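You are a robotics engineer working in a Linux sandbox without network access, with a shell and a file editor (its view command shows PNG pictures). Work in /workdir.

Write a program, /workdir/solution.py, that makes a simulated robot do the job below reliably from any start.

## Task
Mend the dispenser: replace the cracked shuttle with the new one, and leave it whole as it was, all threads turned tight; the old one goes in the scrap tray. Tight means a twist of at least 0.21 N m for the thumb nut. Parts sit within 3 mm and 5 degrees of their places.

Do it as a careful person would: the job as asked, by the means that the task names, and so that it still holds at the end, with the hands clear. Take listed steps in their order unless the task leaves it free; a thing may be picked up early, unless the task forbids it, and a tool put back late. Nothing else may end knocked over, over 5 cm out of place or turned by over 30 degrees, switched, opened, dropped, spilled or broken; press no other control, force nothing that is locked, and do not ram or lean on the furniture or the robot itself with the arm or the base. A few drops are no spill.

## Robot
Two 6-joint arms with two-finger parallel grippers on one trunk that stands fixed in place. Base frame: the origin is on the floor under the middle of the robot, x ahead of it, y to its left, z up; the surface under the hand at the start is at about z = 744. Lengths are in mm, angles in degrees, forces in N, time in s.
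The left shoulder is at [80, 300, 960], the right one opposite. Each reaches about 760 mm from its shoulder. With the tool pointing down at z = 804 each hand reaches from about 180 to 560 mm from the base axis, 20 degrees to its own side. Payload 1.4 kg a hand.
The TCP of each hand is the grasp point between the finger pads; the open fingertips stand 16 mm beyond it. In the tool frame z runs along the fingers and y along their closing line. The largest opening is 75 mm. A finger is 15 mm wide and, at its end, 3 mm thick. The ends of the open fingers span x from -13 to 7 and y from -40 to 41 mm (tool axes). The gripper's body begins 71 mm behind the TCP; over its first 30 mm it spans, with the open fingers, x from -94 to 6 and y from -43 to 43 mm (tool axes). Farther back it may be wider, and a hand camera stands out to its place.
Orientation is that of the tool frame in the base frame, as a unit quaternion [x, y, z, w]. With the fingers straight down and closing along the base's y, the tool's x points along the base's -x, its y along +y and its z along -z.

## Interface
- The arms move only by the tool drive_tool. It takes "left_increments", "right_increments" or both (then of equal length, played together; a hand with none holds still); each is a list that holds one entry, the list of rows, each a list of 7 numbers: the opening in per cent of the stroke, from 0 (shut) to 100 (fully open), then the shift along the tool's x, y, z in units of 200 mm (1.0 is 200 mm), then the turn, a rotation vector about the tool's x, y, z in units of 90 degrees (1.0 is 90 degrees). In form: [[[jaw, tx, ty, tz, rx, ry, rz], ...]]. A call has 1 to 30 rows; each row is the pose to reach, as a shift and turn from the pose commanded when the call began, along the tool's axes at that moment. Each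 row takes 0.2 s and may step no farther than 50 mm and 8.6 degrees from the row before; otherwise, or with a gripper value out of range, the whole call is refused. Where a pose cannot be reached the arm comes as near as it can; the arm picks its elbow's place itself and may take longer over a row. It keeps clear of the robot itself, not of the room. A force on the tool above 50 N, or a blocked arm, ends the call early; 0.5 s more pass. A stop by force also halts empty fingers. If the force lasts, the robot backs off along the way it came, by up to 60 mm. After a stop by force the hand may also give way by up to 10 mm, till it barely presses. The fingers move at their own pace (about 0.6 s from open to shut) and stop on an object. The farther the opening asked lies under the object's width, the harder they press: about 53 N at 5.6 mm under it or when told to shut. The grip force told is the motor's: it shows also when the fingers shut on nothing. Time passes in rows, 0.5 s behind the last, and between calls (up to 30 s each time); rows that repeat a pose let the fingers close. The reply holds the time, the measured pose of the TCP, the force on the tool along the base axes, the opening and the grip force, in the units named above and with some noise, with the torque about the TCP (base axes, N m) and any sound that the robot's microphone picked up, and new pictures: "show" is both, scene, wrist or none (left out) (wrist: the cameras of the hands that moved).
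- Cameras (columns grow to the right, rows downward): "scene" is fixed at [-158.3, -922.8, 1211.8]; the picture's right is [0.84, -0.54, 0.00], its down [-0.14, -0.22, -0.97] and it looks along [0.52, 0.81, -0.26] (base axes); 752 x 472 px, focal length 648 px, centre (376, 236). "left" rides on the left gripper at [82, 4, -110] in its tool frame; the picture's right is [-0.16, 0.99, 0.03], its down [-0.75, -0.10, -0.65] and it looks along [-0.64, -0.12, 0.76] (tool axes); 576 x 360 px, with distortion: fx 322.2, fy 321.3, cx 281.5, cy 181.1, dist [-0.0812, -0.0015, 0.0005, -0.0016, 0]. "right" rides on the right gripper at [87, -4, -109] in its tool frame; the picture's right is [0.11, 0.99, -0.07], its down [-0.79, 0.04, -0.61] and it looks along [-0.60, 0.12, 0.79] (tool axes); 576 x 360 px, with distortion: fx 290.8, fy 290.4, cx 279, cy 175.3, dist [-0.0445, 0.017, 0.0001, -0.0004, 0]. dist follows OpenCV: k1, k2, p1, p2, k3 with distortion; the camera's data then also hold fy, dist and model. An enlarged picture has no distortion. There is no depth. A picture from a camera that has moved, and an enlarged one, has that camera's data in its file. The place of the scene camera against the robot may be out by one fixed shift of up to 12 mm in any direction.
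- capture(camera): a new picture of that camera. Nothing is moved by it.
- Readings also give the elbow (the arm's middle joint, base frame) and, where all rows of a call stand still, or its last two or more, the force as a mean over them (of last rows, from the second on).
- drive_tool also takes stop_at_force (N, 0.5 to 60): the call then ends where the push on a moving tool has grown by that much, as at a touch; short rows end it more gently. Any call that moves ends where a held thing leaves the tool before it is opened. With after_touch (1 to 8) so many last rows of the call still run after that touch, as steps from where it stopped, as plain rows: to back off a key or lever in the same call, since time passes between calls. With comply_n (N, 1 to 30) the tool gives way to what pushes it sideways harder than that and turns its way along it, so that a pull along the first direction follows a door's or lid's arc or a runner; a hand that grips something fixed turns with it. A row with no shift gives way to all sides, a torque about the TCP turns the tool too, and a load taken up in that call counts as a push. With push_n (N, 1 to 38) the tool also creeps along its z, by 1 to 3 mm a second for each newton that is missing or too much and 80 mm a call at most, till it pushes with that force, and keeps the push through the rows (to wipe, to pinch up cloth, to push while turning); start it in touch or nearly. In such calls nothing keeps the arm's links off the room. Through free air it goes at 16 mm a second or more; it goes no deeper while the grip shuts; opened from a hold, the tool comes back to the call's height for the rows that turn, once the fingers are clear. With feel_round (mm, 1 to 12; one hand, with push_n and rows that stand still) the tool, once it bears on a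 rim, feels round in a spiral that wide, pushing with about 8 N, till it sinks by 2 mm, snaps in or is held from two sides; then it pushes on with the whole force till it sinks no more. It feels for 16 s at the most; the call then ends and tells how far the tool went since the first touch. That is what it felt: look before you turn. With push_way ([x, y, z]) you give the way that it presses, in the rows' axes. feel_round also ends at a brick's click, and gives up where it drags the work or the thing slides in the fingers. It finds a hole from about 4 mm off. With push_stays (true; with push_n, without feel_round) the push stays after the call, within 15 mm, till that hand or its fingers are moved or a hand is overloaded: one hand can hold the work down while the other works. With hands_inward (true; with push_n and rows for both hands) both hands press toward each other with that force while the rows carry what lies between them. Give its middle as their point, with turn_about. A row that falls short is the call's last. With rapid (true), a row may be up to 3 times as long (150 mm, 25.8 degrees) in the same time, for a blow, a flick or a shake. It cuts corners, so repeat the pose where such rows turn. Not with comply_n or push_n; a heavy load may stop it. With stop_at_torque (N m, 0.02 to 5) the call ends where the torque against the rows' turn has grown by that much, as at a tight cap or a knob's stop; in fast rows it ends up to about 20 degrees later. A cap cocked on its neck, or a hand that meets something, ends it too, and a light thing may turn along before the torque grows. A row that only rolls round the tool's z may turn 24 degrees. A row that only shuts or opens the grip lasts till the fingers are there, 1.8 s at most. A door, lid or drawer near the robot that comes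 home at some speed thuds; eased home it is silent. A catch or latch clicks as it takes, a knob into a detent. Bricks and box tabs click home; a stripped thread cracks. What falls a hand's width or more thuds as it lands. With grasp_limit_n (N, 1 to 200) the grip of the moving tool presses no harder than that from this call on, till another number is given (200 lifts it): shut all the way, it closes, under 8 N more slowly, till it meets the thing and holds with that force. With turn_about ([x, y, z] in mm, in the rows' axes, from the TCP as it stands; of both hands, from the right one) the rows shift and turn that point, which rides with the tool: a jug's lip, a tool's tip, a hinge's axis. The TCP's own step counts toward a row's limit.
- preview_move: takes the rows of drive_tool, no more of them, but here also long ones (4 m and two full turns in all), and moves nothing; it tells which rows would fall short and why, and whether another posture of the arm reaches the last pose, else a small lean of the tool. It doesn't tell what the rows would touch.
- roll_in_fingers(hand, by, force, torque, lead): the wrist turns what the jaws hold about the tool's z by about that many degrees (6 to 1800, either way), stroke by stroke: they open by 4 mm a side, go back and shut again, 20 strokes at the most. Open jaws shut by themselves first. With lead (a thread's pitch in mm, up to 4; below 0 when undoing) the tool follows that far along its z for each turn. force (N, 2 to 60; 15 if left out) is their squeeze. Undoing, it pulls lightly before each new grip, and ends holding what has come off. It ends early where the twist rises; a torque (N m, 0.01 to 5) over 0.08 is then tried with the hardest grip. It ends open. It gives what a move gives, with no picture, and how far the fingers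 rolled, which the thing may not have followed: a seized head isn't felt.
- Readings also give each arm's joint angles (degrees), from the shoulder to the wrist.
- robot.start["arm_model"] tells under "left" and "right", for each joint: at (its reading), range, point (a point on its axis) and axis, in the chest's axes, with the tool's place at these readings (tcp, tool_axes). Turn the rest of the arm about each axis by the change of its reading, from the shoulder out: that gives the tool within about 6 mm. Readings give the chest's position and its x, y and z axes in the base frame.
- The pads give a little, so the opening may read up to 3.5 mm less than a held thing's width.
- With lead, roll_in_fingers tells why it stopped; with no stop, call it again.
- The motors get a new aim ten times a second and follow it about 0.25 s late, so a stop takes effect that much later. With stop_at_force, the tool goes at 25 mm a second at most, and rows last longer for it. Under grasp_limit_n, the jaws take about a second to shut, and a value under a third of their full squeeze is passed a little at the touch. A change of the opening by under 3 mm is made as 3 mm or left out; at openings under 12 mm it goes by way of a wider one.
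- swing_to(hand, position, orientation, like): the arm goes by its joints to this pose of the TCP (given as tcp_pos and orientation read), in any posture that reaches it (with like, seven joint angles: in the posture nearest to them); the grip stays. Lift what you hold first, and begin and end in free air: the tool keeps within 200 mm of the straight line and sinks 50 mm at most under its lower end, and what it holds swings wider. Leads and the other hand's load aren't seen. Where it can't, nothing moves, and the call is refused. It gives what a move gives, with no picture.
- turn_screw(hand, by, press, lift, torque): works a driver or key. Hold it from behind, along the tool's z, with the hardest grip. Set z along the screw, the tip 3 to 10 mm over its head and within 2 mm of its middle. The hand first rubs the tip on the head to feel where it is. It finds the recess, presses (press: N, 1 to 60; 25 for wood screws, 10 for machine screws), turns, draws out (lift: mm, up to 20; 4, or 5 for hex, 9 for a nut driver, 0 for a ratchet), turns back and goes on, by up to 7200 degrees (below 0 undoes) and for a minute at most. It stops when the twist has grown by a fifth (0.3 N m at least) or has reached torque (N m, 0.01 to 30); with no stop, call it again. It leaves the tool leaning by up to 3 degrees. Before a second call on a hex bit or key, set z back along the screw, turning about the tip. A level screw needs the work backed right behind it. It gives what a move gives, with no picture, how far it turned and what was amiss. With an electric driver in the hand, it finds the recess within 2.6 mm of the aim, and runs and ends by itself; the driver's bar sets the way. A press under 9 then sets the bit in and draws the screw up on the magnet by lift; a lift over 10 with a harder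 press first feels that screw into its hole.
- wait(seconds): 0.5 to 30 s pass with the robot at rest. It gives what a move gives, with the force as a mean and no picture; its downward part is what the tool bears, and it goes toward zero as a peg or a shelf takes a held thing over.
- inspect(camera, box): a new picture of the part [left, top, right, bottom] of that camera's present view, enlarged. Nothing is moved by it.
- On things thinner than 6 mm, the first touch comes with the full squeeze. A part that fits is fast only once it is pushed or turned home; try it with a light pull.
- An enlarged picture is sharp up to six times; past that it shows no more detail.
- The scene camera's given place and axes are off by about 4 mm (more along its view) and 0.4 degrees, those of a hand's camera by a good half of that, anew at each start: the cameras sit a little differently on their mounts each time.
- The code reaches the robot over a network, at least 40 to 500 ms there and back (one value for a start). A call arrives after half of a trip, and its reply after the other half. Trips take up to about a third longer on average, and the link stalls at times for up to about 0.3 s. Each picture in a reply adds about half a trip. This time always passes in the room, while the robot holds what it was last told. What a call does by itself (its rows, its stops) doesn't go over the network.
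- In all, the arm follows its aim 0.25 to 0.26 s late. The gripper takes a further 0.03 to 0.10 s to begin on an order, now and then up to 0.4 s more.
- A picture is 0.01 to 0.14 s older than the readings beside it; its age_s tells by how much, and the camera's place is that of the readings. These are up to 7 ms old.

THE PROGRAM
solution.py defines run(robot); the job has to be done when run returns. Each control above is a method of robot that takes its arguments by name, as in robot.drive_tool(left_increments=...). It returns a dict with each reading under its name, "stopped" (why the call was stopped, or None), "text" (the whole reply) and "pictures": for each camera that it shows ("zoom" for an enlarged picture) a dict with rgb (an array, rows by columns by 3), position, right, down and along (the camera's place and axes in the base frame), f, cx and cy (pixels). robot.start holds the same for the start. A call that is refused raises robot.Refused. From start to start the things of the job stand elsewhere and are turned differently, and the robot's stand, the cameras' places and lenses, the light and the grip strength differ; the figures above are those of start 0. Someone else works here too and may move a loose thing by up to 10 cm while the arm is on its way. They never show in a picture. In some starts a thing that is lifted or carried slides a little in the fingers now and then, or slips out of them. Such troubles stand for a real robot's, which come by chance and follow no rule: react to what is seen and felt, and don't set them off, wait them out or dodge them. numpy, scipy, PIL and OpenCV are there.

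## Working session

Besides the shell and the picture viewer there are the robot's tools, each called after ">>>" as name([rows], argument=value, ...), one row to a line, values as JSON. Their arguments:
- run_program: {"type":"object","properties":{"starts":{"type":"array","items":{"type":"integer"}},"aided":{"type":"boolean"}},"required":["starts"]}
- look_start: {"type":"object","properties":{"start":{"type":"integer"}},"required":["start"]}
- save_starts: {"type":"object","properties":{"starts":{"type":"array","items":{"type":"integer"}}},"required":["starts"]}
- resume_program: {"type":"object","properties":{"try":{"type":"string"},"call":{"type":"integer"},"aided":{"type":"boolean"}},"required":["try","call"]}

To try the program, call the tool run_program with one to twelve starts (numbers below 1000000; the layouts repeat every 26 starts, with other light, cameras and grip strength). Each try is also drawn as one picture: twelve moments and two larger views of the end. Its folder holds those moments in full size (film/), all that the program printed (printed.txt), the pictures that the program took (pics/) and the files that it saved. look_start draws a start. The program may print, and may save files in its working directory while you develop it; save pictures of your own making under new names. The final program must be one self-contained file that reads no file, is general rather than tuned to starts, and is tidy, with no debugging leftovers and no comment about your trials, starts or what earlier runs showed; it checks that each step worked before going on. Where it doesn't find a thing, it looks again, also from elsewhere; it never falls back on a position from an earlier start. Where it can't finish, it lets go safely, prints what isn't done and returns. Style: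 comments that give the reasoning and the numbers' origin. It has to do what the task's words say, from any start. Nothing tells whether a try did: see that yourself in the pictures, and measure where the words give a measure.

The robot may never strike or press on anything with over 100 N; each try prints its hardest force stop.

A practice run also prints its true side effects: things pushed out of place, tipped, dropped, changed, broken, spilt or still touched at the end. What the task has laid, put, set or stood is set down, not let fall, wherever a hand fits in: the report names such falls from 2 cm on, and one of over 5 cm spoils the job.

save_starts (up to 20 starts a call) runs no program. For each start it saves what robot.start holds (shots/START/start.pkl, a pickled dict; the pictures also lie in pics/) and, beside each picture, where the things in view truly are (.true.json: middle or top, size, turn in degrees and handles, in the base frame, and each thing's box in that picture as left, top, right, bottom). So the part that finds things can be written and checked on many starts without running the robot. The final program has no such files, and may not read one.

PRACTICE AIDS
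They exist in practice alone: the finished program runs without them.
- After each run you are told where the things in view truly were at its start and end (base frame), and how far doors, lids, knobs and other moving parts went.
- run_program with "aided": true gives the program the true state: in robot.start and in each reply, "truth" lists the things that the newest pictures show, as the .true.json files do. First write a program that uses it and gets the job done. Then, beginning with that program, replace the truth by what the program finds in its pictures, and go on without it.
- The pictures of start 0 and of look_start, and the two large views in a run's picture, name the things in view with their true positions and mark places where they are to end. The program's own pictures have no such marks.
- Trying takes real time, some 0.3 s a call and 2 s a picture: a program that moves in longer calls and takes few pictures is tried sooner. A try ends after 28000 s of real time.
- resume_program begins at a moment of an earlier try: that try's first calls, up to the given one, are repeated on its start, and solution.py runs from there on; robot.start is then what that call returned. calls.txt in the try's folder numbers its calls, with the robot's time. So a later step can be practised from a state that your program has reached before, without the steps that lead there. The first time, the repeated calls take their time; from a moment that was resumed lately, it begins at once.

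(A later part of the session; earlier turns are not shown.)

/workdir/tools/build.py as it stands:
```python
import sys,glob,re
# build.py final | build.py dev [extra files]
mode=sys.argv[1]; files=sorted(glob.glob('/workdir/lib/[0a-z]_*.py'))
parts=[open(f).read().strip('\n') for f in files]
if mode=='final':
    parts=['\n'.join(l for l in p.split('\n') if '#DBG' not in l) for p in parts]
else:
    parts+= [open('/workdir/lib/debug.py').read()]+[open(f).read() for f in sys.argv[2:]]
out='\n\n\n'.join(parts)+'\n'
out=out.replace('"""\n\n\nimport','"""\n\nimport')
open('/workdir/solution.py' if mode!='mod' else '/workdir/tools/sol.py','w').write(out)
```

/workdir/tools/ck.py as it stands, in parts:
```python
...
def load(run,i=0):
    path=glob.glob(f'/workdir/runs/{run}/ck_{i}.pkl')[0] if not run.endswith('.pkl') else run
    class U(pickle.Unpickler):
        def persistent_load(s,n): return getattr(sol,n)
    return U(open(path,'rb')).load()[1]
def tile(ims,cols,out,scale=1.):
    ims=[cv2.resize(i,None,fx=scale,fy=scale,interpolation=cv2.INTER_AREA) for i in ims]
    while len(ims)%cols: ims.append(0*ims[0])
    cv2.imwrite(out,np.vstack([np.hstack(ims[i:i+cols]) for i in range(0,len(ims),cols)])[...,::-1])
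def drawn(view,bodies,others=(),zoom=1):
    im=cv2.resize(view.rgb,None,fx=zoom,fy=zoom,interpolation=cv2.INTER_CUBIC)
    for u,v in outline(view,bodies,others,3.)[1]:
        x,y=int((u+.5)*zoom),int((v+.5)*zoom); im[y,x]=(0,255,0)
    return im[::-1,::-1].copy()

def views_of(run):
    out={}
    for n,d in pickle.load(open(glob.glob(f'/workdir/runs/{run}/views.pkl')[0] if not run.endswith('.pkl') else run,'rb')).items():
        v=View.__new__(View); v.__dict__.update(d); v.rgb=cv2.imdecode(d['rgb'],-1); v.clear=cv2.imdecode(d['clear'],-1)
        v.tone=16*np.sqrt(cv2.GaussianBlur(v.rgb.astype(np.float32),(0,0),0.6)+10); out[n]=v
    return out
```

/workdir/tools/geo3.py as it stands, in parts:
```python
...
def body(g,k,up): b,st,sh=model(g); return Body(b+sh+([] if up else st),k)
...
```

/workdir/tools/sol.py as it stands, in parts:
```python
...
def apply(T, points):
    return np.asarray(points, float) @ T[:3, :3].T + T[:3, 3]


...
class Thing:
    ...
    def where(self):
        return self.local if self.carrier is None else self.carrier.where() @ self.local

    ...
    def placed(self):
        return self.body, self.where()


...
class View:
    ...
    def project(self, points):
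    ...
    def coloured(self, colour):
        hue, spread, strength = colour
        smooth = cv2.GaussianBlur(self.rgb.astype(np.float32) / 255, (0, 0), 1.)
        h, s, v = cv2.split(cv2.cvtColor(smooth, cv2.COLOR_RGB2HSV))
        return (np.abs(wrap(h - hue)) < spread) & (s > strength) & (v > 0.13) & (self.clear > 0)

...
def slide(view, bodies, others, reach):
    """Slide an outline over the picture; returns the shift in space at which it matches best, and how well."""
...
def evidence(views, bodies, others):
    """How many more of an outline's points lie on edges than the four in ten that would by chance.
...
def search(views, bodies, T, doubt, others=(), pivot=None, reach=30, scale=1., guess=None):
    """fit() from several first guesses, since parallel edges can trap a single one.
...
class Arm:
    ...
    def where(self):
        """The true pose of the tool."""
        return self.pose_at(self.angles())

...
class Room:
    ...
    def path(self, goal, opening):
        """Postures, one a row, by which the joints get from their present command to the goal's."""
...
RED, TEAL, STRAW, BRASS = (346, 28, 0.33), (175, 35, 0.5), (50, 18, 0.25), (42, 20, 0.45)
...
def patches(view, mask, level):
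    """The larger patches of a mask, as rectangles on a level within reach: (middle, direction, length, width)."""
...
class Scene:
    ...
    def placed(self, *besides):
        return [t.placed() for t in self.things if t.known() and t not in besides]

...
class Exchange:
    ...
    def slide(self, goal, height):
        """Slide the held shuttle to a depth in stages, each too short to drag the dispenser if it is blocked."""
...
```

```bash
cd /workdir && cat lib/h_handling.py; cat lib/c_vision.py
```

```text
# ---------------------------------------------------------------------------
# Taking things, and setting them down
# ---------------------------------------------------------------------------

# Things travel this far over the table: clear of the tray's rim, and not far to fall if they slip.
HOVER = 44 * UP
# The doubt in the pose of a shuttle that can only have slid along its channel.
IN_CHANNEL = (0.5, 4, 0.3, 0.3, 0.01, 0.3)


def nut_grasp(heading, tilt):
    """The pads' middle on the nut's axis, their tips 3 mm over what it sits on."""
    return hand_at(about(2, heading) @ [-3.5, 0, 3], heading, tilt)


def bar_grasps():
    """Ways to hold a shuttle by its sides, each with its merit: the nearer its middle, the better."""
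    return [(1.5 - abs(y) / 50, hand_at((0, y - 5 * way, 5), 90 * way, tilt))
            for y, tilt, way in itertools.product((0, -25, 25), (12, 26, 37, 47), (1, -1))]


def cross_grasps(size):
    """Ways to hold a shuttle by the two faces of its knob, for when it lies across the arm."""
    return [(0.6, hand_at((-5 * way, KNOB * size, 18 * size), 90 - 90 * way, tilt))
            for tilt, way in itertools.product((12, 26, 42, 52), (1, -1))]


def from_the_front(grasp):
    """Whether the hand comes at the knob from in front, as it does at the dispenser. The knob then hides the rest."""
    return bool(grasp[1, 2] > 0.5 and grasp[1, 3] < -40)


def closing_axis(grasp):
    """Along which of a thing's axes the fingers close."""
    return np.argmax(np.abs(grasp[:3, 1]))


class Handling(Scene):
    def see(self, arm, thing):
        """Look at a thing that lies under the open hand, and bring its place up to date."""
        if thing is self.hopper:
            self.look(arm)
            return
        if thing.carrier is None:
            views = [self.picture(arm)]
            doubt = (8, 8, 4, 1, 1, 0.01 if thing in self.nuts else 6)
        else:
            views = self.look(arm)
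            doubt = (5, 5, 0.2, 0.5, 0.5, 0.01) if thing in self.nuts else IN_CHANNEL
        # From the hover a loose thing is sought afresh, as someone may have moved it.
        near = thing.carrier is not None or arm.way_out is not None
        if not (near and self.refine(views, thing, doubt) or self.note(thing, views)):
            thing.lose()
            raise Trouble(f"the {thing.name} isn't where it was")

    def take(self, arm, thing, grasp, spare, way_out=HOVER):
        """Grip a thing. grasp is the tool's pose in its frame; the fingers open by `spare` more than its width."""
        planned = thing.where()
        if thing in (self.old, self.new):
            thing.width = self.size * (SHUTTLE_WIDTH, KNOB_WIDTH, BAR_HEIGHT)[closing_axis(grasp)]

        def goal():
            self.see(arm, thing)
            T = thing.where()
            T = pose(planned[:3, :3], T[:3, 3]) if thing in self.nuts else T
            if (np.linalg.norm(offset(planned, T).reshape(2, 3), axis=1) > [18, 12]).any():
                if thing.carrier is None:
                    thing.lose()
                raise Trouble(f"the {thing.name} lies otherwise than it seemed")
            return T @ grasp

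        self.go(arm, shift(*way_out) @ planned @ grasp, min(thing.width + spare, STROKE))
        aim = goal()
        arm.move(shift(*0.8 * way_out) @ aim)
        arm.way_out = way_out
        arm.settle(shift(z=3) @ aim, 2.5)
        aim = goal()
        arm.glide(aim, tremor=0.7)
        miss = inv(aim) @ arm.where()
        arm.grip(0)
        if not arm.holds(thing.width):
            raise Trouble(f"the fingers shut to {arm.width():.0f} mm, which isn't the {thing.name}")
        # The pads centre what they hold and square it up.
        thing.carrier, thing.local = arm, inv(grasp @ pose(about(1, rotvec(miss)[1]), miss[:3, 3] * [1, 0, 1]))

    def feel_load(self, thing):
        if not thing.carrier.holds(thing.width):
            raise Trouble(f"the {thing.name} has slipped out of the fingers")

    def see_load(self, views, thing, reach=1):
        """Find how a thing lies in the fingers. Between flat pads it can only slide and pitch."""
        self.feel_load(thing)
        doubts = ((1, 3, 3, 6, 0.7, 0.01 if thing in self.nuts else 0.7), (3, 1, 3, 3, 6, 0.7), (3, 3, 1, 0.7, 0.7, 6))
        pads = apply(thing.carrier.where(), PADS)
        return self.refine(views, thing, doubts[closing_axis(inv(thing.local))], pads, reach=reach)

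    def set_down(self, thing, spot, spare, way_out=HOVER, early=10.):
        """Lower a held thing from over a spot until it rests, and let go. It may come to rest so many mm early."""
        arm = thing.carrier
        goal = spot @ inv(thing.local)
        self.feel_load(thing)
        if thing not in self.nuts:
            arm.settle(shift(*0.8 * way_out) @ goal, 2.5)
        arm.way_out = way_out
        # In short stages, since a hand that is held up creeps forward and drags along what it rests on.
        for height in np.arange(-4, (arm.where() - goal)[2, 3] - 5, 10)[::-1]:
            if arm.glide(shift(z=height) @ goal, 5, tremor=0.6)[2] < -5:
                break
        self.feel_load(thing)
        log('RESTS', (arm.where() - goal)[2, 3])  #DBG
        if (arm.where() - goal)[2, 3] > early:
            raise Trouble(f"the {thing.name} meets something on its way down")
        T = thing.where()
        arm.release(thing.width + spare)
        thing.put(upright((*T[:2, 3], apply(spot, thing.body.starts)[:, 2].min()), bearing(T[:3, 0])))
        arm.leave()

    def ease(self, room, T):
        """The merit of coming down round a shuttle; less if the hand gets near what stands at the back."""
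        opening = SHUTTLE_WIDTH * self.size + 26
        merit = room.merit([T, shift(*HOVER) @ T], opening)
        if merit > 0.3:
            points, radii = room.arm.balls(room.arm.angles_for(T), opening)
            merit = min(merit, max(0.3, (on_map(self.back_room, points) - radii).min() / 30))
        return merit

    def free_spots(self, thing):
        """Poses in which a thing could lie on bare table, each with its merit."""
        room, dice = self.room(self.arms[0], thing), np.random.default_rng(0)
        for cell in dice.permutation(MAP[(self.table_room > 40) & (MAP[..., 0] < 650) & (abs(MAP[..., 1]) < 400)]):
            spot = upright((*cell, self.table), dice.uniform(0, 360))
            dots = apply(spot, thing.body.dots)
            merit = min(on_map(self.table_room, dots).min() / 35, room.gaps(dots).min() / 30)
            if merit > 0.6:
                yield merit, spot

    def lay_aside(self, thing, tip=0.):
        """Lay a held thing on the table, tipped toward upright if asked. How it then lies has to be seen afresh."""
        arm, grasp, roll = thing.carrier, inv(thing.local), roll_of(thing.where())
        self.stand_by(self.other(arm))
        room, lie = self.room(arm, thing), lying(thing.body, roll - math.copysign(tip, roll))
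        options = [(min(merit, self.ease(room, spot @ lie @ grasp), 1) - norm((spot - thing.where())[:3, 3]) / 1000, spot)
                   for merit, spot in itertools.islice(self.free_spots(thing), 1000)]
        merit, spot = max(options, key=lambda option: option[0], default=(0, None))
        if merit <= 0:
            raise Trouble(f"there is no place to lay the {thing.name}")
        goal = spot @ lie @ grasp
        self.go(arm, shift(*HOVER) @ goal)
        spare, way_out = (12, -goal[:3, :3] @ HOVER) if tip else (26, HOVER)
        self.set_down(thing, spot @ lie, spare, way_out, math.inf)
        thing.lose()

    def plan(self, thing, holds, use):
        """The best hold to begin with, and where to lay the thing for another hold (None if that one will do).

        Holds are (merit, arm, grasp); use(arm, grasp) is their merit for what comes next. Merits are
        multiplied like chances, and each laying down costs a fifth.
        """
        def chances(merits):
            return np.sqrt(np.clip(merits, 0, 1.2) / 1.2)

        rooms = {arm: self.room(arm, thing, alone=True) for arm in self.arms}
        if thing.carrier in self.arms:
            first, holds = np.r_[1, np.zeros(len(holds))], [(1.5, thing.carrier, inv(thing.local))] + holds
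        else:
            first = chances([min(merit, self.ease(rooms[arm], thing.where() @ grasp)) for merit, arm, grasp in holds])
        worth, spots = chances([use(arm, grasp) for _, arm, grasp in holds]), [None] * len(holds)
        if (first * worth).max() <= 0.7 * worth.max():
            free = list(itertools.islice(self.free_spots(thing), 300))
            table = chances([[min(free_merit, merit, self.ease(rooms[arm], spot @ grasp)) for merit, arm, grasp in holds]
                             for free_merit, spot in free]).reshape(-1, len(holds))
            for _, (row, (_, spot)) in itertools.product(range(3), zip(table, free)):
                through = row * (row * worth).max() * (0.8 - norm((spot - thing.where())[:3, 3]) / 4000)
                for better in np.flatnonzero(through > worth):
                    worth[better], spots[better] = through[better], spot
        best = np.argmax(first * worth)
        if first[best] * worth[best] < 0.1:
            raise Trouble(f"no arm can take the {thing.name} as it is needed")
        log('PLAN', (first * worth).max(), holds[best][1].side, 'tilt', 180 - lean(holds[best][2]), holds[best][2][:3, 3], None if spots[best] is None else (spots[best][:3, 3], bearing(spots[best][:3, 0])))  #DBG
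        return *holds[best][1:], spots[best]

    def bring(self, shuttle, use, more_grasps=()):
        """Get a shuttle into a hand so that it can be used, and return that arm."""
        for _ in range(8):
            if not shuttle.known():
                self.seek(shuttle)
            roll = roll_of(shuttle.where())
            grasps = bar_grasps() if roll else [*more_grasps, *bar_grasps(), *cross_grasps(self.size)]
            holds = [(merit, arm, spun(shuttle.body, -roll) @ grasp) for arm in self.arms for merit, grasp in grasps]
            arm, grasp, spot = self.plan(shuttle, holds, (lambda *_: 1.5) if roll else use)
            self.stand_by(self.other(arm))
            if shuttle.carrier is not arm:
                self.take(arm, shuttle, grasp, 26)
                arm.leave()
                if not from_the_front(grasp):
                    self.see_load([self.picture(arm)], shuttle)
            if roll:
                self.lay_aside(shuttle, 52)  # it topples onto its next face from 40 degrees on
            elif spot is None:
                return arm
            else:
                self.go(arm, shift(*HOVER) @ spot @ inv(shuttle.local))
                self.set_down(shuttle, spot, 26, HOVER, math.inf)
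        raise Trouble(f"the {shuttle.name} doesn't come to lie as it is needed")
# ---------------------------------------------------------------------------
# Pictures, and fitting shapes to their edges
# ---------------------------------------------------------------------------

class View:
    """A picture with its lens. `camera` is its pose, `clear` marks the pixels that no hand covers."""

    def __init__(self, picture):
        self.rgb = np.asarray(picture["rgb"], np.uint8)
        u, _, vt = np.linalg.svd(np.array([picture["right"], picture["down"], picture["along"]], float).T)
        self.camera = pose(u @ vt, picture["position"])
        self.focal = np.array([picture["f"], picture.get("fy", picture["f"])], float)
        self.centre = np.array([picture["cx"], picture["cy"]], float) - 0.5  # to pixel indices
        self.lens = np.array(picture.get("dist", np.zeros(5)), float)
        self.height, self.width = self.rgb.shape[:2]
        self.clear = np.ones((self.height, self.width), np.uint8)
        # The square root lets edges in shadow count about as much as lit ones.
        self.tone = 16 * np.sqrt(cv2.GaussianBlur(self.rgb.astype(np.float32), (0, 0), 0.6) + 10)

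    def project(self, points):
        p = apply(inv(self.camera), points)
        x, y = (p[..., k] / np.maximum(p[..., 2], 1.) for k in (0, 1))
        k1, k2, p1, p2, k3 = self.lens
        r = np.minimum(x * x + y * y, 2.)  # the lens formula folds back outside the picture
        g = 1 + r * (k1 + r * (k2 + r * k3))
        xy = np.clip(x * y, -1, 1)
        return np.stack([x * g + 2 * p1 * xy + p2 * (r + 2 * np.minimum(x * x, 2)),
                         y * g + 2 * p2 * xy + p1 * (r + 2 * np.minimum(y * y, 2))], -1) * self.focal + self.centre

    def rays(self, pixels):
        K = np.array([[self.focal[0], 0, self.centre[0]], [0, self.focal[1], self.centre[1]], [0, 0, 1]])
        xy = cv2.undistortPoints(np.array(pixels, float).reshape(-1, 1, 2), K, self.lens).reshape(-1, 2)
        rays = np.c_[xy, np.ones(len(xy))] @ self.camera[:3, :3].T
        return rays / np.linalg.norm(rays, axis=1)[:, None]

    def on_level(self, pixels, z):
        """Where the pixels' rays meet a level plane (very far off if they don't)."""
        rays, eye = self.rays(pixels), self.camera[:3, 3]
        return eye + rays * ((z - eye[2]) / np.minimum(rays[:, 2], -1e-3))[:, None]

    def paint(self, mask, corners, value):
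        """Fill the outline of a convex block into a mask."""
        corners = corners[apply(inv(self.camera), corners)[:, 2] > 5]
        if len(corners) > 2:
            cv2.fillConvexPoly(mask, cv2.convexHull(np.round(self.project(corners)).astype(np.int32)), value)

    def sees(self, pixels):
        inside = (pixels > 3).all(-1) & (pixels < [self.width - 4, self.height - 4]).all(-1)
        at = np.round(pixels[inside]).astype(int)
        inside[inside] = self.clear[at[:, 1], at[:, 0]] > 0
        return inside

    def across(self, points, directions):
        """Pixels of edge points, and the unit normals of the edges there."""
        pixels = self.project(points)
        along = self.project(points + 0.2 * directions) - pixels
        along /= np.maximum(np.linalg.norm(along, axis=1), 1e-9)[:, None]
        return pixels, np.c_[-along[:, 1], along[:, 0]]

    def profiles(self, pixels, normals, reach):
        """The colours across edge points, every half pixel, averaged a little along the edges."""
        steps = np.arange(-reach - 1, reach + 1.01, 0.5)
        line = pixels[:, None] + steps[:, None] * normals[:, None]
        along = (normals[:, ::-1] * [1, -1])[:, None]
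        return steps, sum(cv2.remap(self.tone, (line + a * along).astype(np.float32), None, cv2.INTER_CUBIC,
                                    borderMode=cv2.BORDER_REPLICATE) for a in (-1.5, 0, 1.5)) / 3

    def edges_near(self, pixels, normals, reach):
        """Distance and strength of the four strongest edges within reach of each point."""
        steps, colours = self.profiles(pixels, normals, reach)
        change = colours[:, 2:] - colours[:, :-2]
        grey = change.mean(2, keepdims=True)
        return peaks(steps[1:-1], np.sqrt(grey[..., 0] ** 2 + 1.5 * ((change - grey) ** 2).sum(2)), 4)

    def edges(self):
        return edge_field(self.tone) * self.clear[..., None]

    def cover(self, bodies, margin):
        """The pixels that placed bodies, [(body, pose)], cover, and a margin around them."""
        mask = np.zeros_like(self.clear)
        for body, T in bodies:
            for block in body.blocks():
                self.paint(mask, apply(T, block), 1)
        return cv2.dilate(mask, np.ones((2 * margin + 1,) * 2)) > 0

    def coloured(self, colour):
        hue, spread, strength = colour
        smooth = cv2.GaussianBlur(self.rgb.astype(np.float32) / 255, (0, 0), 1.)
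        h, s, v = cv2.split(cv2.cvtColor(smooth, cv2.COLOR_RGB2HSV))
        return (np.abs(wrap(h - hue)) < spread) & (s > strength) & (v > 0.13) & (self.clear > 0)

    def teal_only(self):
        """The same view with no edges but those of teal things, whose green is many times their red."""
        view = copy.copy(self)
        vars(view).pop("edges", None)
        red, green, _ = cv2.split((self.tone / 16) ** 2)
        view.tone = cv2.merge([cv2.GaussianBlur(200 * np.clip((green - red) / (green + red), 0.1, 0.3), (0, 0), 0.6)] * 3)
        return view


def edge_field(tone):
    """For each pixel, (cos, sin) of twice the gradient's angle, fading to 0 where there is no edge."""
    smooth = cv2.GaussianBlur(tone, (0, 0), 1.)
    gx, gy = cv2.Sobel(smooth, -1, 1, 0) / 8, cv2.Sobel(smooth, -1, 0, 1) / 8
    xx, xy, yy = (gx * gx).sum(2), (gx * gy).sum(2), (gy * gy).sum(2)
    # Dividing by the strongest gradient nearby keeps the ridges narrow.
    scale = 1 / (cv2.dilate(xx + yy, np.ones((5, 5))) + 12)
    return cv2.GaussianBlur(np.dstack([(xx - yy) * scale, 2 * xy * scale]), (0, 0), 1.3)


def peaks(steps, strength, count):
    """The highest peaks in each row, placed between the samples by a parabola. Under 2 is grain."""
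    a, b, c = strength[:, :-2], strength[:, 1:-1], strength[:, 2:]
    height = np.where((b > a) & (b >= c) & (b > 2), b, 0)
    place = steps[1:-1] + np.clip(0.25 * (a - c) / np.minimum(a - 2 * b + c, -1e-6), -0.5, 0.5)
    best = np.argsort(-height, 1)[:, :count]
    return np.take_along_axis(place, best, 1), np.take_along_axis(height, best, 1)


def doubled(normals):
    return np.c_[normals[:, 0] ** 2 - normals[:, 1] ** 2, 2 * normals[:, 0] * normals[:, 1]]


def outline(view, bodies, others=(), gap=3.):
    """Points, pixels and normals of the edges of placed bodies, [(body, pose)], that a view should show."""
    eye = view.camera[:3, 3]
    found = [(T, *body.edges(apply(inv(T), eye), gap / view.focal[0])) for body, T in bodies]
    points = np.vstack([apply(T, p) for T, p, _ in found])
    pixels, normals = view.across(points, np.vstack([d @ T[:3, :3].T for T, _, d in found]))
    keep = view.sees(pixels)
    # A body is shrunk a hair so as not to hide its own edges.
    for group, grow in ((bodies, -0.15), (others, -0.15)):
        for body, T in group:
            keep[keep] = ~body.hides(apply(inv(T), eye), apply(inv(T), points[keep]), grow)
    return points[keep], pixels[keep], normals[keep]


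def slide(view, bodies, others, reach):
    """Slide an outline over the picture; returns the shift in space at which it matches best, and how well."""
    points, pixels, normals = outline(view, bodies, others, 4.)
    if len(pixels) < 10:
        return np.eye(4), 0.
    field = np.pad(view.edges, ((reach, reach), (reach, reach), (0, 0)))
    side = 2 * reach + 1
    match = sum(field[v:v + side, u:u + side] @ d
                for (u, v), d in zip(np.round(pixels).astype(int), doubled(normals).astype(np.float32)))
    row, column = np.unravel_index(match.argmax(), match.shape)
    depth = np.median(apply(inv(view.camera), points)[:, 2])
    way = view.camera[:3, :2] @ (np.array([column - reach, row - reach]) / view.focal) * depth
    return shift(*way), match.max() / (len(pixels) + 20)


def edge_terms(view, bodies, others, reach):
    """The outline's points, the pixels by which a mm of shift moves each across its edge, and the edges near them."""
    points, pixels, normals = outline(view, bodies, others)
    if not len(points):
        return points, points, np.zeros((0, 4)), np.zeros((0, 4))
    rate = np.stack([((view.project(points + 0.1 * e) - pixels) * normals).sum(1) for e in np.eye(3)], 1) * 10
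    return points, rate, *view.edges_near(pixels, normals, reach)


def evidence(views, bodies, others):
    """How many more of an outline's points lie on edges than the four in ten that would by chance.

    Unlike the share, this doesn't favour a pose that merely hides the edges which don't fit.
    """
    terms = (edge_terms(view, bodies, others, 1.5) for view in views)
    return sum((((np.abs(place) < 1) & (height > 3)).any(1) - 0.4).sum() for *_, place, height in terms)


def toward_edges(terms, reach, stiffness, moved):
    """One step of a fit, and the share of points that then have an edge within a pixel.

    terms: for each view (the points' rates by the unknowns, the edges' distances, their strengths).
    stiffness draws the unknowns back from where they have moved.
    """
    J, place, height = map(np.vstack, zip(*terms))
    step = np.zeros(len(moved))
    if len(J) < 12:
        return step, 0.
    # Each point is drawn to all edges near it, less and less widely, so that stray edges lose their pull.
    for width in np.maximum(0.5 * reach * 0.85 ** np.arange(6), 0.5):
        miss = place - (J @ step)[:, None]
        pull = np.minimum(height, 15) * np.exp(-0.5 * (miss / width) ** 2)
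        total = pull.sum(1) + 1e-9
        # Neighbouring points err alike, so about six of them count as one measurement.
        weight = total / (total + 3) / (6 * width ** 2)
        step += np.linalg.solve(J.T @ (J * weight[:, None]) + stiffness,
                                J.T @ (weight * (pull * miss).sum(1) / total) - stiffness @ (moved + step))
    return step, float(((np.abs(place - (J @ step)[:, None]) < 1) & (height > 3)).any(1).mean())


def fit(views, bodies, T, doubt, others=(), pivot=None, reaches=(8, 5, 3, 2, 1.5), guess=None):
    """Move the frame T, which carries bodies [(body, pose in T)], until their edges lie on the pictures'.

    doubt: how far T may be off (three shifts, and three turns about the pivot, in its own axes).
    Returns the new T and the share of edge points that found an edge within a pixel.
    """
    pivot = T[:3, 3] if pivot is None else pivot
    start, T, share = T, T if guess is None else guess, 0.
    moved = np.r_[apply(T @ inv(start), pivot) - pivot, offset(start, T)[3:]]
    axes = np.kron(np.eye(2), start[:3, :3])
    for reach in reaches:
        terms = [(np.c_[rate, np.radians(np.cross(points - pivot - moved[:3], rate))], *edges) for points, rate, *edges
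                 in (edge_terms(view, [(b, T @ P) for b, P in bodies], others, reach) for view in views)]
        step, share = toward_edges(terms, reach, axes / np.square(doubt) @ axes.T, moved)
        moved += step
        T = nudged(start, moved, pivot)
    return T, share


def search(views, bodies, T, doubt, others=(), pivot=None, reach=30, scale=1., guess=None):
    """fit() from several first guesses, since parallel edges can trap a single one.

    reach: how many pixels the outline may be off in the first view; scale: its enlargement.
    """
    def attempt(first, reaches=(7 * scale, 4 * scale, 2.5 * scale)):
        return fit(views, bodies, T, doubt, others, pivot, reaches, first)

    guess = T if guess is None else guess
    moved = slide(views[0], [(b, guess @ P) for b, P in bodies], others, reach)[0] @ guess
    best = max(attempt(guess), attempt(moved), key=lambda found: found[1])
    # The distance is what a picture tells least well.
    away = 0.02 * (apply(best[0], bodies[0][0].starts.mean(0)) - views[0].camera[:3, 3])
    best = max([best] + [attempt(shift(*sign * away) @ best[0]) for sign in (-1, 1)], key=lambda found: found[1])
    return attempt(best[0], (4 * scale, 2.5 * scale, 2, 1.5))
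```

```bash
cd /workdir && cat lib/f_find.py | head -75; cat tools/st.sh tools/tr.sh; cat tools/ck.py; cat src/dropper.py; ls runs/ | tail -14
```

```text
# ---------------------------------------------------------------------------
# Finding things anywhere in a picture
# ---------------------------------------------------------------------------

# Hue, how far the cameras' colour casts may shift it, and least saturation.
RED, TEAL, STRAW, BRASS = (346, 28, 0.33), (175, 35, 0.5), (50, 18, 0.25), (42, 20, 0.45)
# A map of the table within the arms' reach: rows go along x, columns along y.
CELL = 2.
MAP = np.dstack(np.mgrid[200:900:CELL, -560:560:CELL])


def patches(view, mask, level):
    """The larger patches of a mask, as rectangles on a level within reach: (middle, direction, length, width)."""
    count, labels, stats, _ = cv2.connectedComponentsWithStats(cv2.dilate(mask.astype(np.uint8), np.ones((5, 5))))
    for label in sorted(range(1, count), key=lambda n: -stats[n, cv2.CC_STAT_AREA])[:12]:
        pixels = np.argwhere((labels == label) & mask)[:, ::-1]
        if len(pixels) > 30:
            points = view.on_level(pixels[::len(pixels) // 2000 + 1], level)
            middle, sides, angle = cv2.minAreaRect(points[:, :2].astype(np.float32))
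            if (MAP[0, 0] < middle).all() and (middle < MAP[-1, -1]).all():
                yield np.array(middle), angle + 90 * (sides[0] < sides[1]), max(sides), min(sides)


def find(view, bodies, guesses, doubt, others, colour=None, reach=24):
    """The best fit from several rough guesses, and its share of matching edges.

    It has to keep about the guess's height. The first of the bodies has to be well in view, and to show
    the colour if one is given.
    """
    ranked = []
    for T in guesses:
        step, match = slide(view, [(b, T @ P) for b, P in bodies], others, reach)
        ranked.append((match, T, step @ T))
    best = 0., None, 0.
    for _, guess, moved in sorted(ranked, key=lambda entry: -entry[0])[:8]:
        T, share = search([view], bodies, guess, doubt, others, reach=8, guess=moved)
        dots = apply(T @ bodies[0][1], bodies[0][0].dots)
        dots += 0.2 * (dots.mean(0) - dots)
        shown = view.sees(view.project(dots))
        for body, P in others:
            shown &= ~body.hides(apply(inv(P), view.camera[:3, 3]), apply(inv(P), dots), 0.)
        columns, rows = np.round(view.project(dots[shown])).astype(int).T
        weight = evidence([view], [(b, T @ P) for b, P in bodies], others)
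        if (weight > best[0] and abs(T[2, 3] - guess[2, 3]) < 10 + 2 * doubt[2] and shown.mean() > 0.4
                and (not colour or view.coloured(colour)[rows, columns].mean() > 0.3)):
            best = weight, T, share
    return best[1:]


def from_above(view, image, level):
    """An image of a view, laid out on the map as if all it shows were on one level."""
    pixels = view.project(np.dstack([MAP, np.full(MAP.shape[:2], level)]))
    return cv2.remap(image.astype(np.float32), pixels.astype(np.float32), None, cv2.INTER_LINEAR)


def on_map(chart, points):
    cells = np.clip(np.round((points[..., :2] - MAP[0, 0]) / CELL).astype(int), 0, np.array(MAP.shape[:2]) - 1)
    return chart[cells[..., 0], cells[..., 1]]


def find_tray(views, others, table):
    """The tray's rim is a thin bright rectangle of about 110 by 170 mm. Laid out on its level, all views agree on it.

    Returns its pose, its half width and half length, and how well its weakest sides match.
    """
    bright = seen = 0
    for view in views:
        shown = (view.clear > 0) & ~view.cover(others, 3) & ~view.coloured((0, 181, 0.55))
        known = cv2.erode(from_above(view, shown, table + TRAY_RIM), np.ones((5, 5)))
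        grey = from_above(view, view.tone.mean(2), table + TRAY_RIM)
        bright += known * np.tanh((cv2.GaussianBlur(grey, (0, 0), 0.8) - cv2.GaussianBlur(grey, (0, 0), 1.6)) / 2)
        seen += known
    # A hidden stretch counts as a faint line.
    field, best, side = (bright + 0.15 * (seen < 1)) / np.maximum(seen, 1), (None, None, 0.), 640
    for angle in range(0, 180, 2):
#!/bin/bash
# st.sh run step [extra-exclude] [width]
awk -v a="STEP $2 " -v b="CHECKPOINT $2 " 'index($0,a){p=1} index($0,b){p=0} p' runs/$1/log.txt | grep -vE "path|cap |ins |glide miss|${3:-zzz}" | sed -E 's/(left|right) joints allow[^|]*//; s/rapid=True//; s/M\[[^]]*\]//; s/drive //; s/ +/ /g; s/\[ /[/g' | cut -c1-${4:-130}
#!/bin/bash
# tr.sh run lines-before lines-after [nth]
grep -vE "path|cap |ins " runs/$1/log.txt | sed -E 's/(left|right) joints allow[^|]*//; s/rapid=True//; s/M\[[^]]*\]//; s/drive //; s/ +/ /g; s/\[ /[/g' | grep -m${4:-1} -B$2 -A$3 TROUBLE | tail -$(($2+$3+1)) | cut -c1-140
import sys,pickle,glob; sys.path.insert(0,'/workdir/tools')
import sol
from sol import *
sol.log=lambda *a: print('   ', *[round(float(x), 2) if isinstance(x, (float, np.floating)) else x for x in a]) if VERB[0] else None
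VERB=[True]
def load(run,i=0):
    path=glob.glob(f'/workdir/runs/{run}/ck_{i}.pkl')[0] if not run.endswith('.pkl') else run
    class U(pickle.Unpickler):
        def persistent_load(s,n): return getattr(sol,n)
    return U(open(path,'rb')).load()[1]
def tile(ims,cols,out,scale=1.):
    ims=[cv2.resize(i,None,fx=scale,fy=scale,interpolation=cv2.INTER_AREA) for i in ims]
    while len(ims)%cols: ims.append(0*ims[0])
    cv2.imwrite(out,np.vstack([np.hstack(ims[i:i+cols]) for i in range(0,len(ims),cols)])[...,::-1])
def drawn(view,bodies,others=(),zoom=1):
    im=cv2.resize(view.rgb,None,fx=zoom,fy=zoom,interpolation=cv2.INTER_CUBIC)
    for u,v in outline(view,bodies,others,3.)[1]:
        x,y=int((u+.5)*zoom),int((v+.5)*zoom); im[y,x]=(0,255,0)
    return im[::-1,::-1].copy()

def views_of(run):
    out={}
    for n,d in pickle.load(open(glob.glob(f'/workdir/runs/{run}/views.pkl')[0] if not run.endswith('.pkl') else run,'rb')).items():
        v=View.__new__(View); v.__dict__.update(d); v.rgb=cv2.imdecode(d['rgb'],-1); v.clear=cv2.imdecode(d['clear'],-1)
        v.tone=16*np.sqrt(cv2.GaussianBlur(v.rgb.astype(np.float32),(0,0),0.6)+10); out[n]=v
    return out
# practice harness only: lets a carried thing go at random, to exercise the recovery
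_play, _init, _D = Arm.play, Job.__init__, {}
def _new_init(self, robot):
    _init(self, robot); _D['job'] = self
    _D['rng'] = rng = np.random.default_rng(int(abs(sum(robot.start['left_tcp_pos']) * 10)))
    _D['left'] = {k: list(rng.uniform(*v[:2], v[2])) for k, v in CFG['drops'].items()}
def _new_play(self, postures, openings=None, **options):
    job = _D['job']; load = next((t for t in job.things if t.carrier is self), None)
    left = load and _D['left'].get(load.name)
    if left and openings is None and self.opening == 0:
        p = self.commanded[:3, 3]
        for k, q in enumerate(postures):
            n = self.linkage.tool(q)[:3, 3]; left[0] -= norm(n - p) * (0.3 if self.way_out is not None else 1); p = n
            if left[0] < 0:
                left.pop(0)
                _play(self, postures[:k + 1] + [q] * 4, [0] * k + [load.width + 8] * 4 + [0])
                log('DROP', load.name, (inv(job.base.where()) @ load.where())[:3, 3], 'room', on_map(job.table_room, load.where()[:3, 3]))
                truly(job.link, 'dispenser base', load.name.replace('new ', ''))
                raise Trouble('test drop')
    return _play(self, postures, openings, **options)
Arm.play, Job.__init__ = _new_play, _new_init
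023_start127
023_start128
024_start129
024_start130
024_start131
024_start132
024_start133
024_start134
024_start135
024_start136
024_start137
024_start138
024_start139
024_start140
```

```bash
cd /workdir && cat lib/debug.py | head -60; bash tools/tr.sh 024_start136 14 3 1; echo ....; grep -n "TROUBLE\|DROP" runs/024_start136/log.txt | cut -c1-150
```

```text
import pickle, time, io, traceback
np.set_printoptions(precision=2, suppress=True, linewidth=220)
_F = [None]; _N = [0]; _T0 = time.time()
def log(*a):
    if _F[0] is None: _F[0] = open('log.txt', 'w')
    print('   ', *[round(float(x), 2) if isinstance(x, (float, np.floating)) else x for x in a], file=_F[0]); _F[0].flush()
_REC = []
def record(control, arguments, reply):
    _N[0] += 1
    _REC.append((control, arguments, {k: v for k, v in reply.items() if k != 'pictures'}))
    if control in ('capture', 'inspect'):
        log(f"\b\b\b\b#{_N[0]} {control[:3]} {arguments['camera']}".replace('\b', '')); return
    side = 'right' if 'right_increments' in arguments or arguments.get('hand') == 'right' else 'left'
    a = ' '.join(f"{k}={v}" if 'incr' not in k else f"{len(v[0])}r" for k, v in arguments.items() if k not in ('position', 'orientation', 'hand'))
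    extra = ' | '.join(l for l in reply['text'].split('\n') if not l.startswith(('left_', 'right_', 'chest', 'head', 'time')) and 'joints allow' not in l)
    g = lambda k: str(reply.get(side + '_' + k, '')).replace(' ', '')
    log(f"#{_N[0]} {control[:5]} {side[0].upper()} {a} t{reply['time_s']} p{g('tcp_pos')} F{g('mean force') or g('ft_force')} M{g('ft_torque')} w{g('gripper_width')} g{g('grip_force')} {extra}")
_VIEWS = {}
import sys as _sys
def _packed(v): return v if isinstance(v, dict) else {a: (cv2.imencode('.png', b)[1] if a in ('rgb', 'clear') else b) for a, b in v.__dict__.items() if a not in ('tone', 'edges')}
def keep_view(view):
    for n in _VIEWS:
        if _sys.getrefcount(_VIEWS[n]) <= 2: _VIEWS[n] = _packed(_VIEWS[n])
    _VIEWS[_N[0]] = view
def dump():
    import resource; log('RSS', resource.getrusage(resource.RUSAGE_SELF).ru_maxrss // 1024, 'cpu', time.process_time())
    pickle.dump(_REC, open('rec.pkl', 'wb'))
    pickle.dump({n: _packed(v) for n, v in _VIEWS.items()}, open('views.pkl', 'wb'))
def overlay(name, view, bodies, others=(), zoom=2):
    im = cv2.resize(view.rgb, None, fx=zoom, fy=zoom, interpolation=cv2.INTER_CUBIC)
    if bodies:
        for u, v in outline(view, bodies, others, 2.)[1]:
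            x, y = int((u + .5) * zoom), int((v + .5) * zoom); im[y, x - 1:x + 1] = (0, 255, 0)
    cv2.imwrite(f'o{_N[0]:04d}_{name}.jpg', im[::-1, ::-1, ::-1], [cv2.IMWRITE_JPEG_QUALITY, 88])
def truth_pose(th):
    d = {t['name']: t for t in th if 'centre' in t}; b = d['dispenser base']
    k = (sum(b['size']) + d['top plate']['size'][0]) / (134 + 163 + 164 + 126)
    c = d['top plate']['centre']
    return upright([c[0], c[1], b['foot_top_z'][0]], b['yaw']), k
def truly(link, *names):
    if 'truth' in link.start:
        r = link.call('capture', camera='scene')
        log('TRUTH', [(t['name'], t['centre'], t['yaw'], t['tilt']) for t in r['truth'] if t['name'] in names and 'centre' in t])

def checkpoint(job, name):
    link = job.link; robot, start, state = link.robot, link.start, link.state
    link.robot = None; link.state = {k: v for k, v in state.items() if k != 'pictures'}
    class P(pickle.Pickler):
        def persistent_id(s, o): return o.__name__ if isinstance(o, type) and globals().get(o.__name__) is o and o.__module__ == Link.__module__ else None
    with open(f'ck_{name}.pkl', 'wb') as f: P(f).dump((_N[0], job))
    link.robot, link.state = robot, state; log('CHECKPOINT', name, 'call', _N[0], 'real', time.time() - _T0)
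def restore(robot, path):
    class U(pickle.Unpickler):
        def persistent_load(s, n): return globals()[n]
    _N[0], job = U(open(path, 'rb')).load(); job.link.robot = robot
    if 'left_tcp_pos' in robot.start: job.link.state = robot.start
    return job
 look left 0.84 res [5.13 2.66 -2.28 0.3 0.31 1.43] moved [6.74 1.43]
 refine cracked shuttle 0.91 [0.06 -1.2 -1.13 -0.4 -0.13 0.05]
 #160 L 12r t398.2 p[517.0,127.4,816.5] F[-0.5,0.7,0.4] w49.5 g54.0 
 glide miss [0.63 0.1 -0.16 0.06 -0.1 -0.12]
 #161 L 2r t399.6 p[516.3,127.6,815.5] F[-2.2,0.9,1.8] w63.4 g0.0 
 #162 L 4r t401.2 p[497.0,168.4,832.3] F[3.4,-1.2,-2.4] w63.4 g0.0 
 #163 L 16r t405.2 p[260.7,384.3,1016.8] F[0.1,-1.7,-3.1] w63.4 g0.1 
 PLAN 1.0 right tilt 48.37 [0.59 -55.31 25.2 ] None
 #164 R 1r t408.2 p[391.7,18.3,797.2] F[0.0,0.4,-1.2] w30.4 g53.7 
 #165 R 12r t411.5 p[416.1,-203.7,814.4] F[-1.3,0.6,1.6] w30.4 g53.8 
 refine scrap tray 0.88 [-2.86 1.06 0.04 0.59 0.43 -0.49]
 #167 R 10r t415.2 p[421.8,-193.9,808.4] F[-1.38,-1.01,0.72] w0.0 g39.4 
 DROP cracked shuttle [239.08 -195.59 44.53] room 150.78
 TRUTH [('dispenser base', [534.0, 93.0, 812.0], -64.0, 0), ('cracked shuttle', [470.0, -209.0, 751.0], -95.0, 0)]
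 TROUBLE scrapping the cracked shuttle test drop
 #169 R 2r t417.2 p[421.1,-195.1,807.8] F[2.5,0.7,0.3] w39.9 g0.1 
 #170 R 7r t419.4 p[393.7,-147.5,938.2] F[-6.0,-1.1,-2.6] w74.9 g0.0 
 #172 R 5r t421.7 p[384.9,-232.0,934.9] F[3.0,0.7,0.1] w74.9 g0.1 
....
392:    DROP cracked shuttle [ 239.08 -195.59   44.53] room 150.78
395:    TROUBLE scrapping the cracked shuttle test drop
440:    TROUBLE fitting the new shuttle the new shuttle isn't where it was
458:    TROUBLE fitting the new shuttle the new shuttle isn't where it was
476:    TROUBLE fitting the new shuttle the new shuttle isn't where it was
494:    TROUBLE fitting the new shuttle the new shuttle isn't where it was
512:    TROUBLE fitting the new shuttle the new shuttle isn't where it was
530:    TROUBLE fitting the new shuttle the new shuttle isn't where it was
548:    TROUBLE fitting the new shuttle the new shuttle isn't where it was
```

```bash
cd /workdir; sed -n 420,460p runs/024_start136/log.txt | cut -c1-170; grep -n "TROUBLE\|DROP" runs/024_start129/log.txt | cut -c1-150
```

```text
    #182 drive R 10r rapid=True t438.3 p[250.4,-389.8,1019.0] F[-0.5,-0.8,-1.7] M[0.05,-0.07,0.1] w74.9 g0.1 
    path 4 1.0 [ 38.55 459.22  36.71 497.46] 1.25 0
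    #183 drive L 25r rapid=True t444.6 p[452.1,-68.0,873.0] F[-10.5,9.4,-1.8] M[-0.04,-0.04,0.02] w74.9 g0.1 
    #184 cap left
    path 2 1.0 [ 36.71 497.46  30.14 273.45] 0.17 0
    #185 drive L 3r rapid=True t446.6 p[382.5,-97.9,868.0] F[-1.1,1.8,-0.1] M[0.02,-0.01,-0.06] w74.9 g0.0 
    #186 cap left
    path 2 1.0 [ 30.14 273.45  33.06  62.44] 0.32 0
    #187 drive L 6r rapid=True t449.1 p[259.2,-173.6,863.0] F[-1.4,7.4,-2.1] M[-0.03,0.0,-0.07] w74.9 g0.1 
    #188 cap left
    tray 0.79 [56.69 93.01] 0.92 [56.69 86.01 27.78] [ 473.77 -207.89  729.78] 81.49
    note scrap tray 0.92 (array([ 473.77, -207.89,  729.78]), 81.48746573830972)
    CHECKPOINT 3 call 188 real 931.01
    STEP 4 fitting the new shuttle
    EXCHANGE 1.0 left -1 66 0
    PLAN 0.66 left tilt 42.0 [ -0.   -55.7   23.53] (array([400.  , -16.  , 729.78]), -133.49014380898856)
    path 2 1.0 [ 33.06  62.44  31.87 202.67] 0.63 0
    #189 drive L 12r rapid=True t461.5 p[336.6,99.2,800.3] F[3.2,-3.3,-2.1] M[0.08,0.06,0.08] w57.1 g0.1 
    #190 cap left
    note new shuttle 0.0 None
    TROUBLE fitting the new shuttle the new shuttle isn't where it was
    EXCHANGE 1.0 left -1 66 0
    path 2 1.0 [ 36.53 202.67  31.51 492.1 ] 0.3 0
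    #191 drive L 7r rapid=True t464.6 p[372.5,143.5,910.7] F[3.5,-1.5,1.1] M[0.02,-0.01,0.07] w74.9 g0.1 
    #192 cap left
    path 2 1.0 [ 31.51 492.1   36.79 289.57] 0.24 0
    #193 drive L 5r rapid=True t466.9 p[287.7,114.5,907.4] F[4.3,-2.4,-0.1] M[0.03,0.04,-0.06] w74.9 g0.0 
    #194 cap left
    path 2 1.0 [ 36.79 289.57  34.39 278.04] 0.24 0
    #195 drive L 5r rapid=True t469.2 p[261.5,28.4,910.4] F[0.9,-1.7,-0.3] M[-0.01,0.04,0.0] w74.9 g0.1 
    #196 cap left
    note new shuttle 0.98 (array([351.25,  56.24, 729.14]), -161.64563199575994)
    votes [293.  89. 188.  87. 205.  35. 156.  46.]
    PLAN 0.65 left tilt 42.0 [ -0.   -55.7   23.53] (array([400.  , -16.  , 729.78]), -133.49014380898856)
    path 2 0.99 [ 34.39 278.04  31.87 198.17] 0.42 0
    #197 drive L 9r rapid=True t481.7 p[333.5,102.1,801.9] F[0.7,-2.0,0.2] M[0.09,0.08,0.09] w57.1 g0.1 
    #198 cap left
    note new shuttle 0.0 None
    TROUBLE fitting the new shuttle the new shuttle isn't where it was
    EXCHANGE 1.0 left -1 66 0
    path 2 1.0 [ 37.08 198.17  32.16 488.67] 0.3 0
441:    DROP cracked shuttle [  -3.08 -118.92   67.01] room 76.4
444:    TROUBLE scrapping the cracked shuttle test drop
496:    TROUBLE scrapping the cracked shuttle the cracked shuttle isn't where it was
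515:    TROUBLE scrapping the cracked shuttle the cracked shuttle isn't where it was
539:    TROUBLE scrapping the cracked shuttle the left arm stopped: it fell short
558:    TROUBLE scrapping the cracked shuttle the cracked shuttle isn't where it was
575:    TROUBLE scrapping the cracked shuttle the cracked shuttle isn't where it was
592:    TROUBLE scrapping the cracked shuttle the cracked shuttle isn't where it was
```

```bash
cd /workdir && sed -n 490,496p runs/024_start129/log.txt | cut -c1-170; sed -n 530,540p runs/024_start129/log.txt | cut -c1-270; cat tools/show.py; python3 tools/show.py 024_start136 2 1 190 198; cp /tmp/v.png /tmp/v1.png
```

```text
    path 4 1.0 [ 35.52 253.06  38.52 474.89] 1.34 0
    #215 drive L 28r rapid=True t542.3 p[255.5,386.7,1022.0] F[-2.3,-1.8,-2.3] M[-0.03,0.03,-0.04] w58.1 g0.1 
    path 2 1.0 [ 38.52 472.79  26.36 163.87] 0.92 0
    #216 drive R 18r rapid=True t546.7 p[394.3,-60.9,808.8] F[-3.2,-5.5,-0.1] M[0.04,0.06,0.06] w57.9 g0.0 
    #217 cap right
    note cracked shuttle 0.0 None
    TROUBLE scrapping the cracked shuttle the cracked shuttle isn't where it was
    #235 drive R 3r rapid=True t589.0 p[259.8,243.1,877.7] F[-2.2,-7.4,-1.4] M[-0.06,-0.02,0.04] w74.8 g0.2 
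    #236 cap right
    path 2 1.0 [ 44.67 146.83  32.7  321.84] 0.19 0
    #237 drive R 4r rapid=True t591.2 p[312.7,179.5,905.6] F[3.2,6.5,1.4] M[-0.06,-0.01,-0.11] w74.8 g0.1 
    #238 cap right
    note cracked shuttle 0.0 None
    path 4 1.0 [ 38.52 474.89 -26.1  514.2 ] 0.59 0
    #239 drive L 12r rapid=True t594.1 p[265.8,292.0,1053.3] F[-3.2,0.7,-3.9] M[-0.01,-0.08,-0.02] w75.0 g0.0 left hand out of reach, approached as far as the arm can: row 8 (row 8: the arm would meet the other arm; short by 13.0 mm and 4.0 degrees)
    #240 swing L like=[2.9, -16.4, 0.0, 100.9, 79.9, 89.6, -5.0] t595.2 p[265.9,292.3,1054.2] F[0.1,0.3,0.1] M[-0.01,0.0,0.0] w75.0 g0.1 
    TROUBLE scrapping the cracked shuttle the left arm stopped: it fell short
    path 2 1.0 [ 15.41 515.52  38.52 474.89] 0.22 0
import sys; sys.path.insert(0,'/workdir/tools')
import pickle,cv2,numpy as np
run=sys.argv[1]; V=pickle.load(open(f'/workdir/runs/{run}/views.pkl','rb')); ims=[]
for n in map(int,sys.argv[4:]):
    im=cv2.resize(cv2.imdecode(V[n]['rgb'],-1),(576,360))[::-1,::-1,::-1].copy(); cv2.putText(im,str(n),(5,20),0,.7,(0,255,0),2); ims.append(im)
cols,scale=int(sys.argv[2]),float(sys.argv[3])
while len(ims)%cols: ims.append(0*ims[0])
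cv2.imwrite('/tmp/v.png',cv2.resize(np.vstack([np.hstack(ims[i:i+cols]) for i in range(0,len(ims),cols)]),None,fx=scale,fy=scale,interpolation=cv2.INTER_AREA))
```

View /tmp/v1.png

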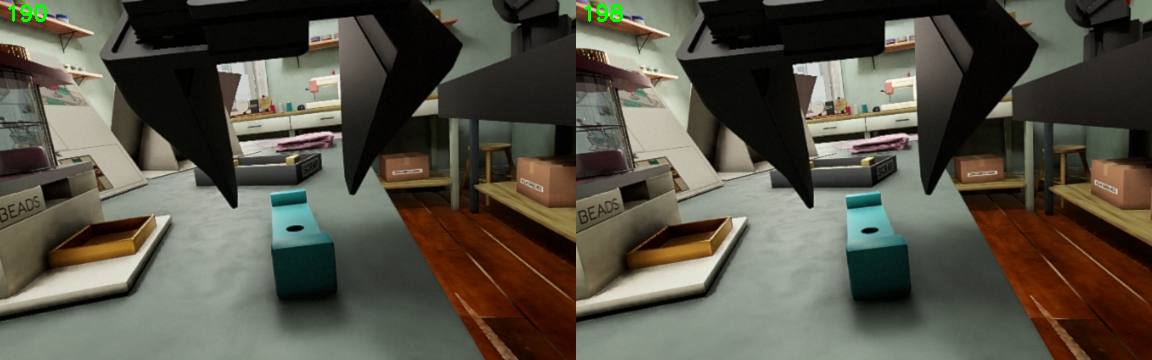

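```bash
cd /workdir && python3 tools/build.py mod && cat > /tmp/t1.py <<'E'
import sys; sys.path.insert(0,'/workdir/tools')
from ck import *
job=load('024_start136',3); V=views_of('024_start136')
view=V[190]; thing=job.new
print(thing.where()[:3,3], job.table)
others=job.placed(thing); bodies=[(thing.body,np.eye(4))]
guess=thing.where(); doubt=(15, 15, 4, 1.5, 1.5, 10)
for reach in (24,40,60):
    step,match=slide(view,[(thing.body,guess)],others,reach); print(reach,step[:3,3],match)
    T,share=search([view],bodies,guess,doubt,others,reach=8,guess=step@guess); print(T[:3,3],share, evidence([view],[(thing.body,T)],others))
print(list(patches(view,view.coloured(thing.colour),job.table+15)))
tile([drawn(view,[(thing.body,guess)],others),drawn(view,[(thing.body,T)],others)],2,'/tmp/v.png')
E
python3 /tmp/t1.py
```

```text
[353.84  53.56 727.64] 729.7806244679389
24 [-0.66 -0.65  2.59] 0.2880889
[351.84  57.23 732.51] 0.8841463414634146 78.4
40 [-0.66 -0.65  2.59] 0.2880889
[351.84  57.23 732.51] 0.8841463414634146 78.4
60 [-0.66 -0.65  2.59] 0.2880889
[351.84  57.23 732.51] 0.8841463414634146 78.4
[(array([338.63,  89.44]), 39.016597747802734, 47.784034729003906, 33.738582611083984), (array([379.9 , -26.81]), 104.33315849304199, 56.204490661621094, 33.545379638671875)]
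```

View /tmp/v.png

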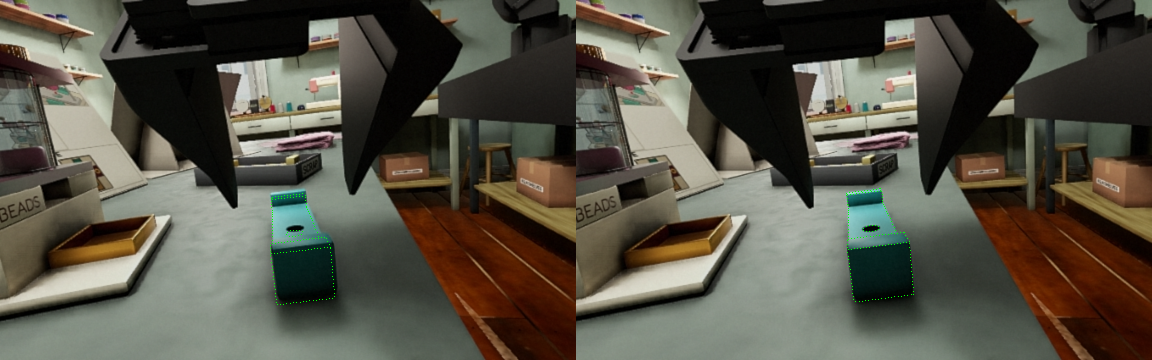

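```bash
cd /workdir && cat >> /tmp/t1.py <<'E'
dots=apply(T,thing.body.dots); dots+=0.2*(dots.mean(0)-dots)
c,r=np.round(view.project(dots)).astype(int).T
hsv=cv2.cvtColor(cv2.GaussianBlur(view.rgb.astype(np.float32)/255,(0,0),1.),cv2.COLOR_RGB2HSV)[r,c]
print(len(dots),view.coloured(TEAL)[r,c].mean()); print(np.percentile(hsv,[10,25,50,75,90],axis=0))
E
python3 /tmp/t1.py | tail -6; python3 tools/show.py 024_start129 2 1 217 238
```

```text
56 0.23214285714285715
[[171.3    0.31   0.12]
 [172.25   0.36   0.14]
 [175.28   0.43   0.49]
 [177.9    0.8    0.67]
 [178.75   0.82   0.74]]
```

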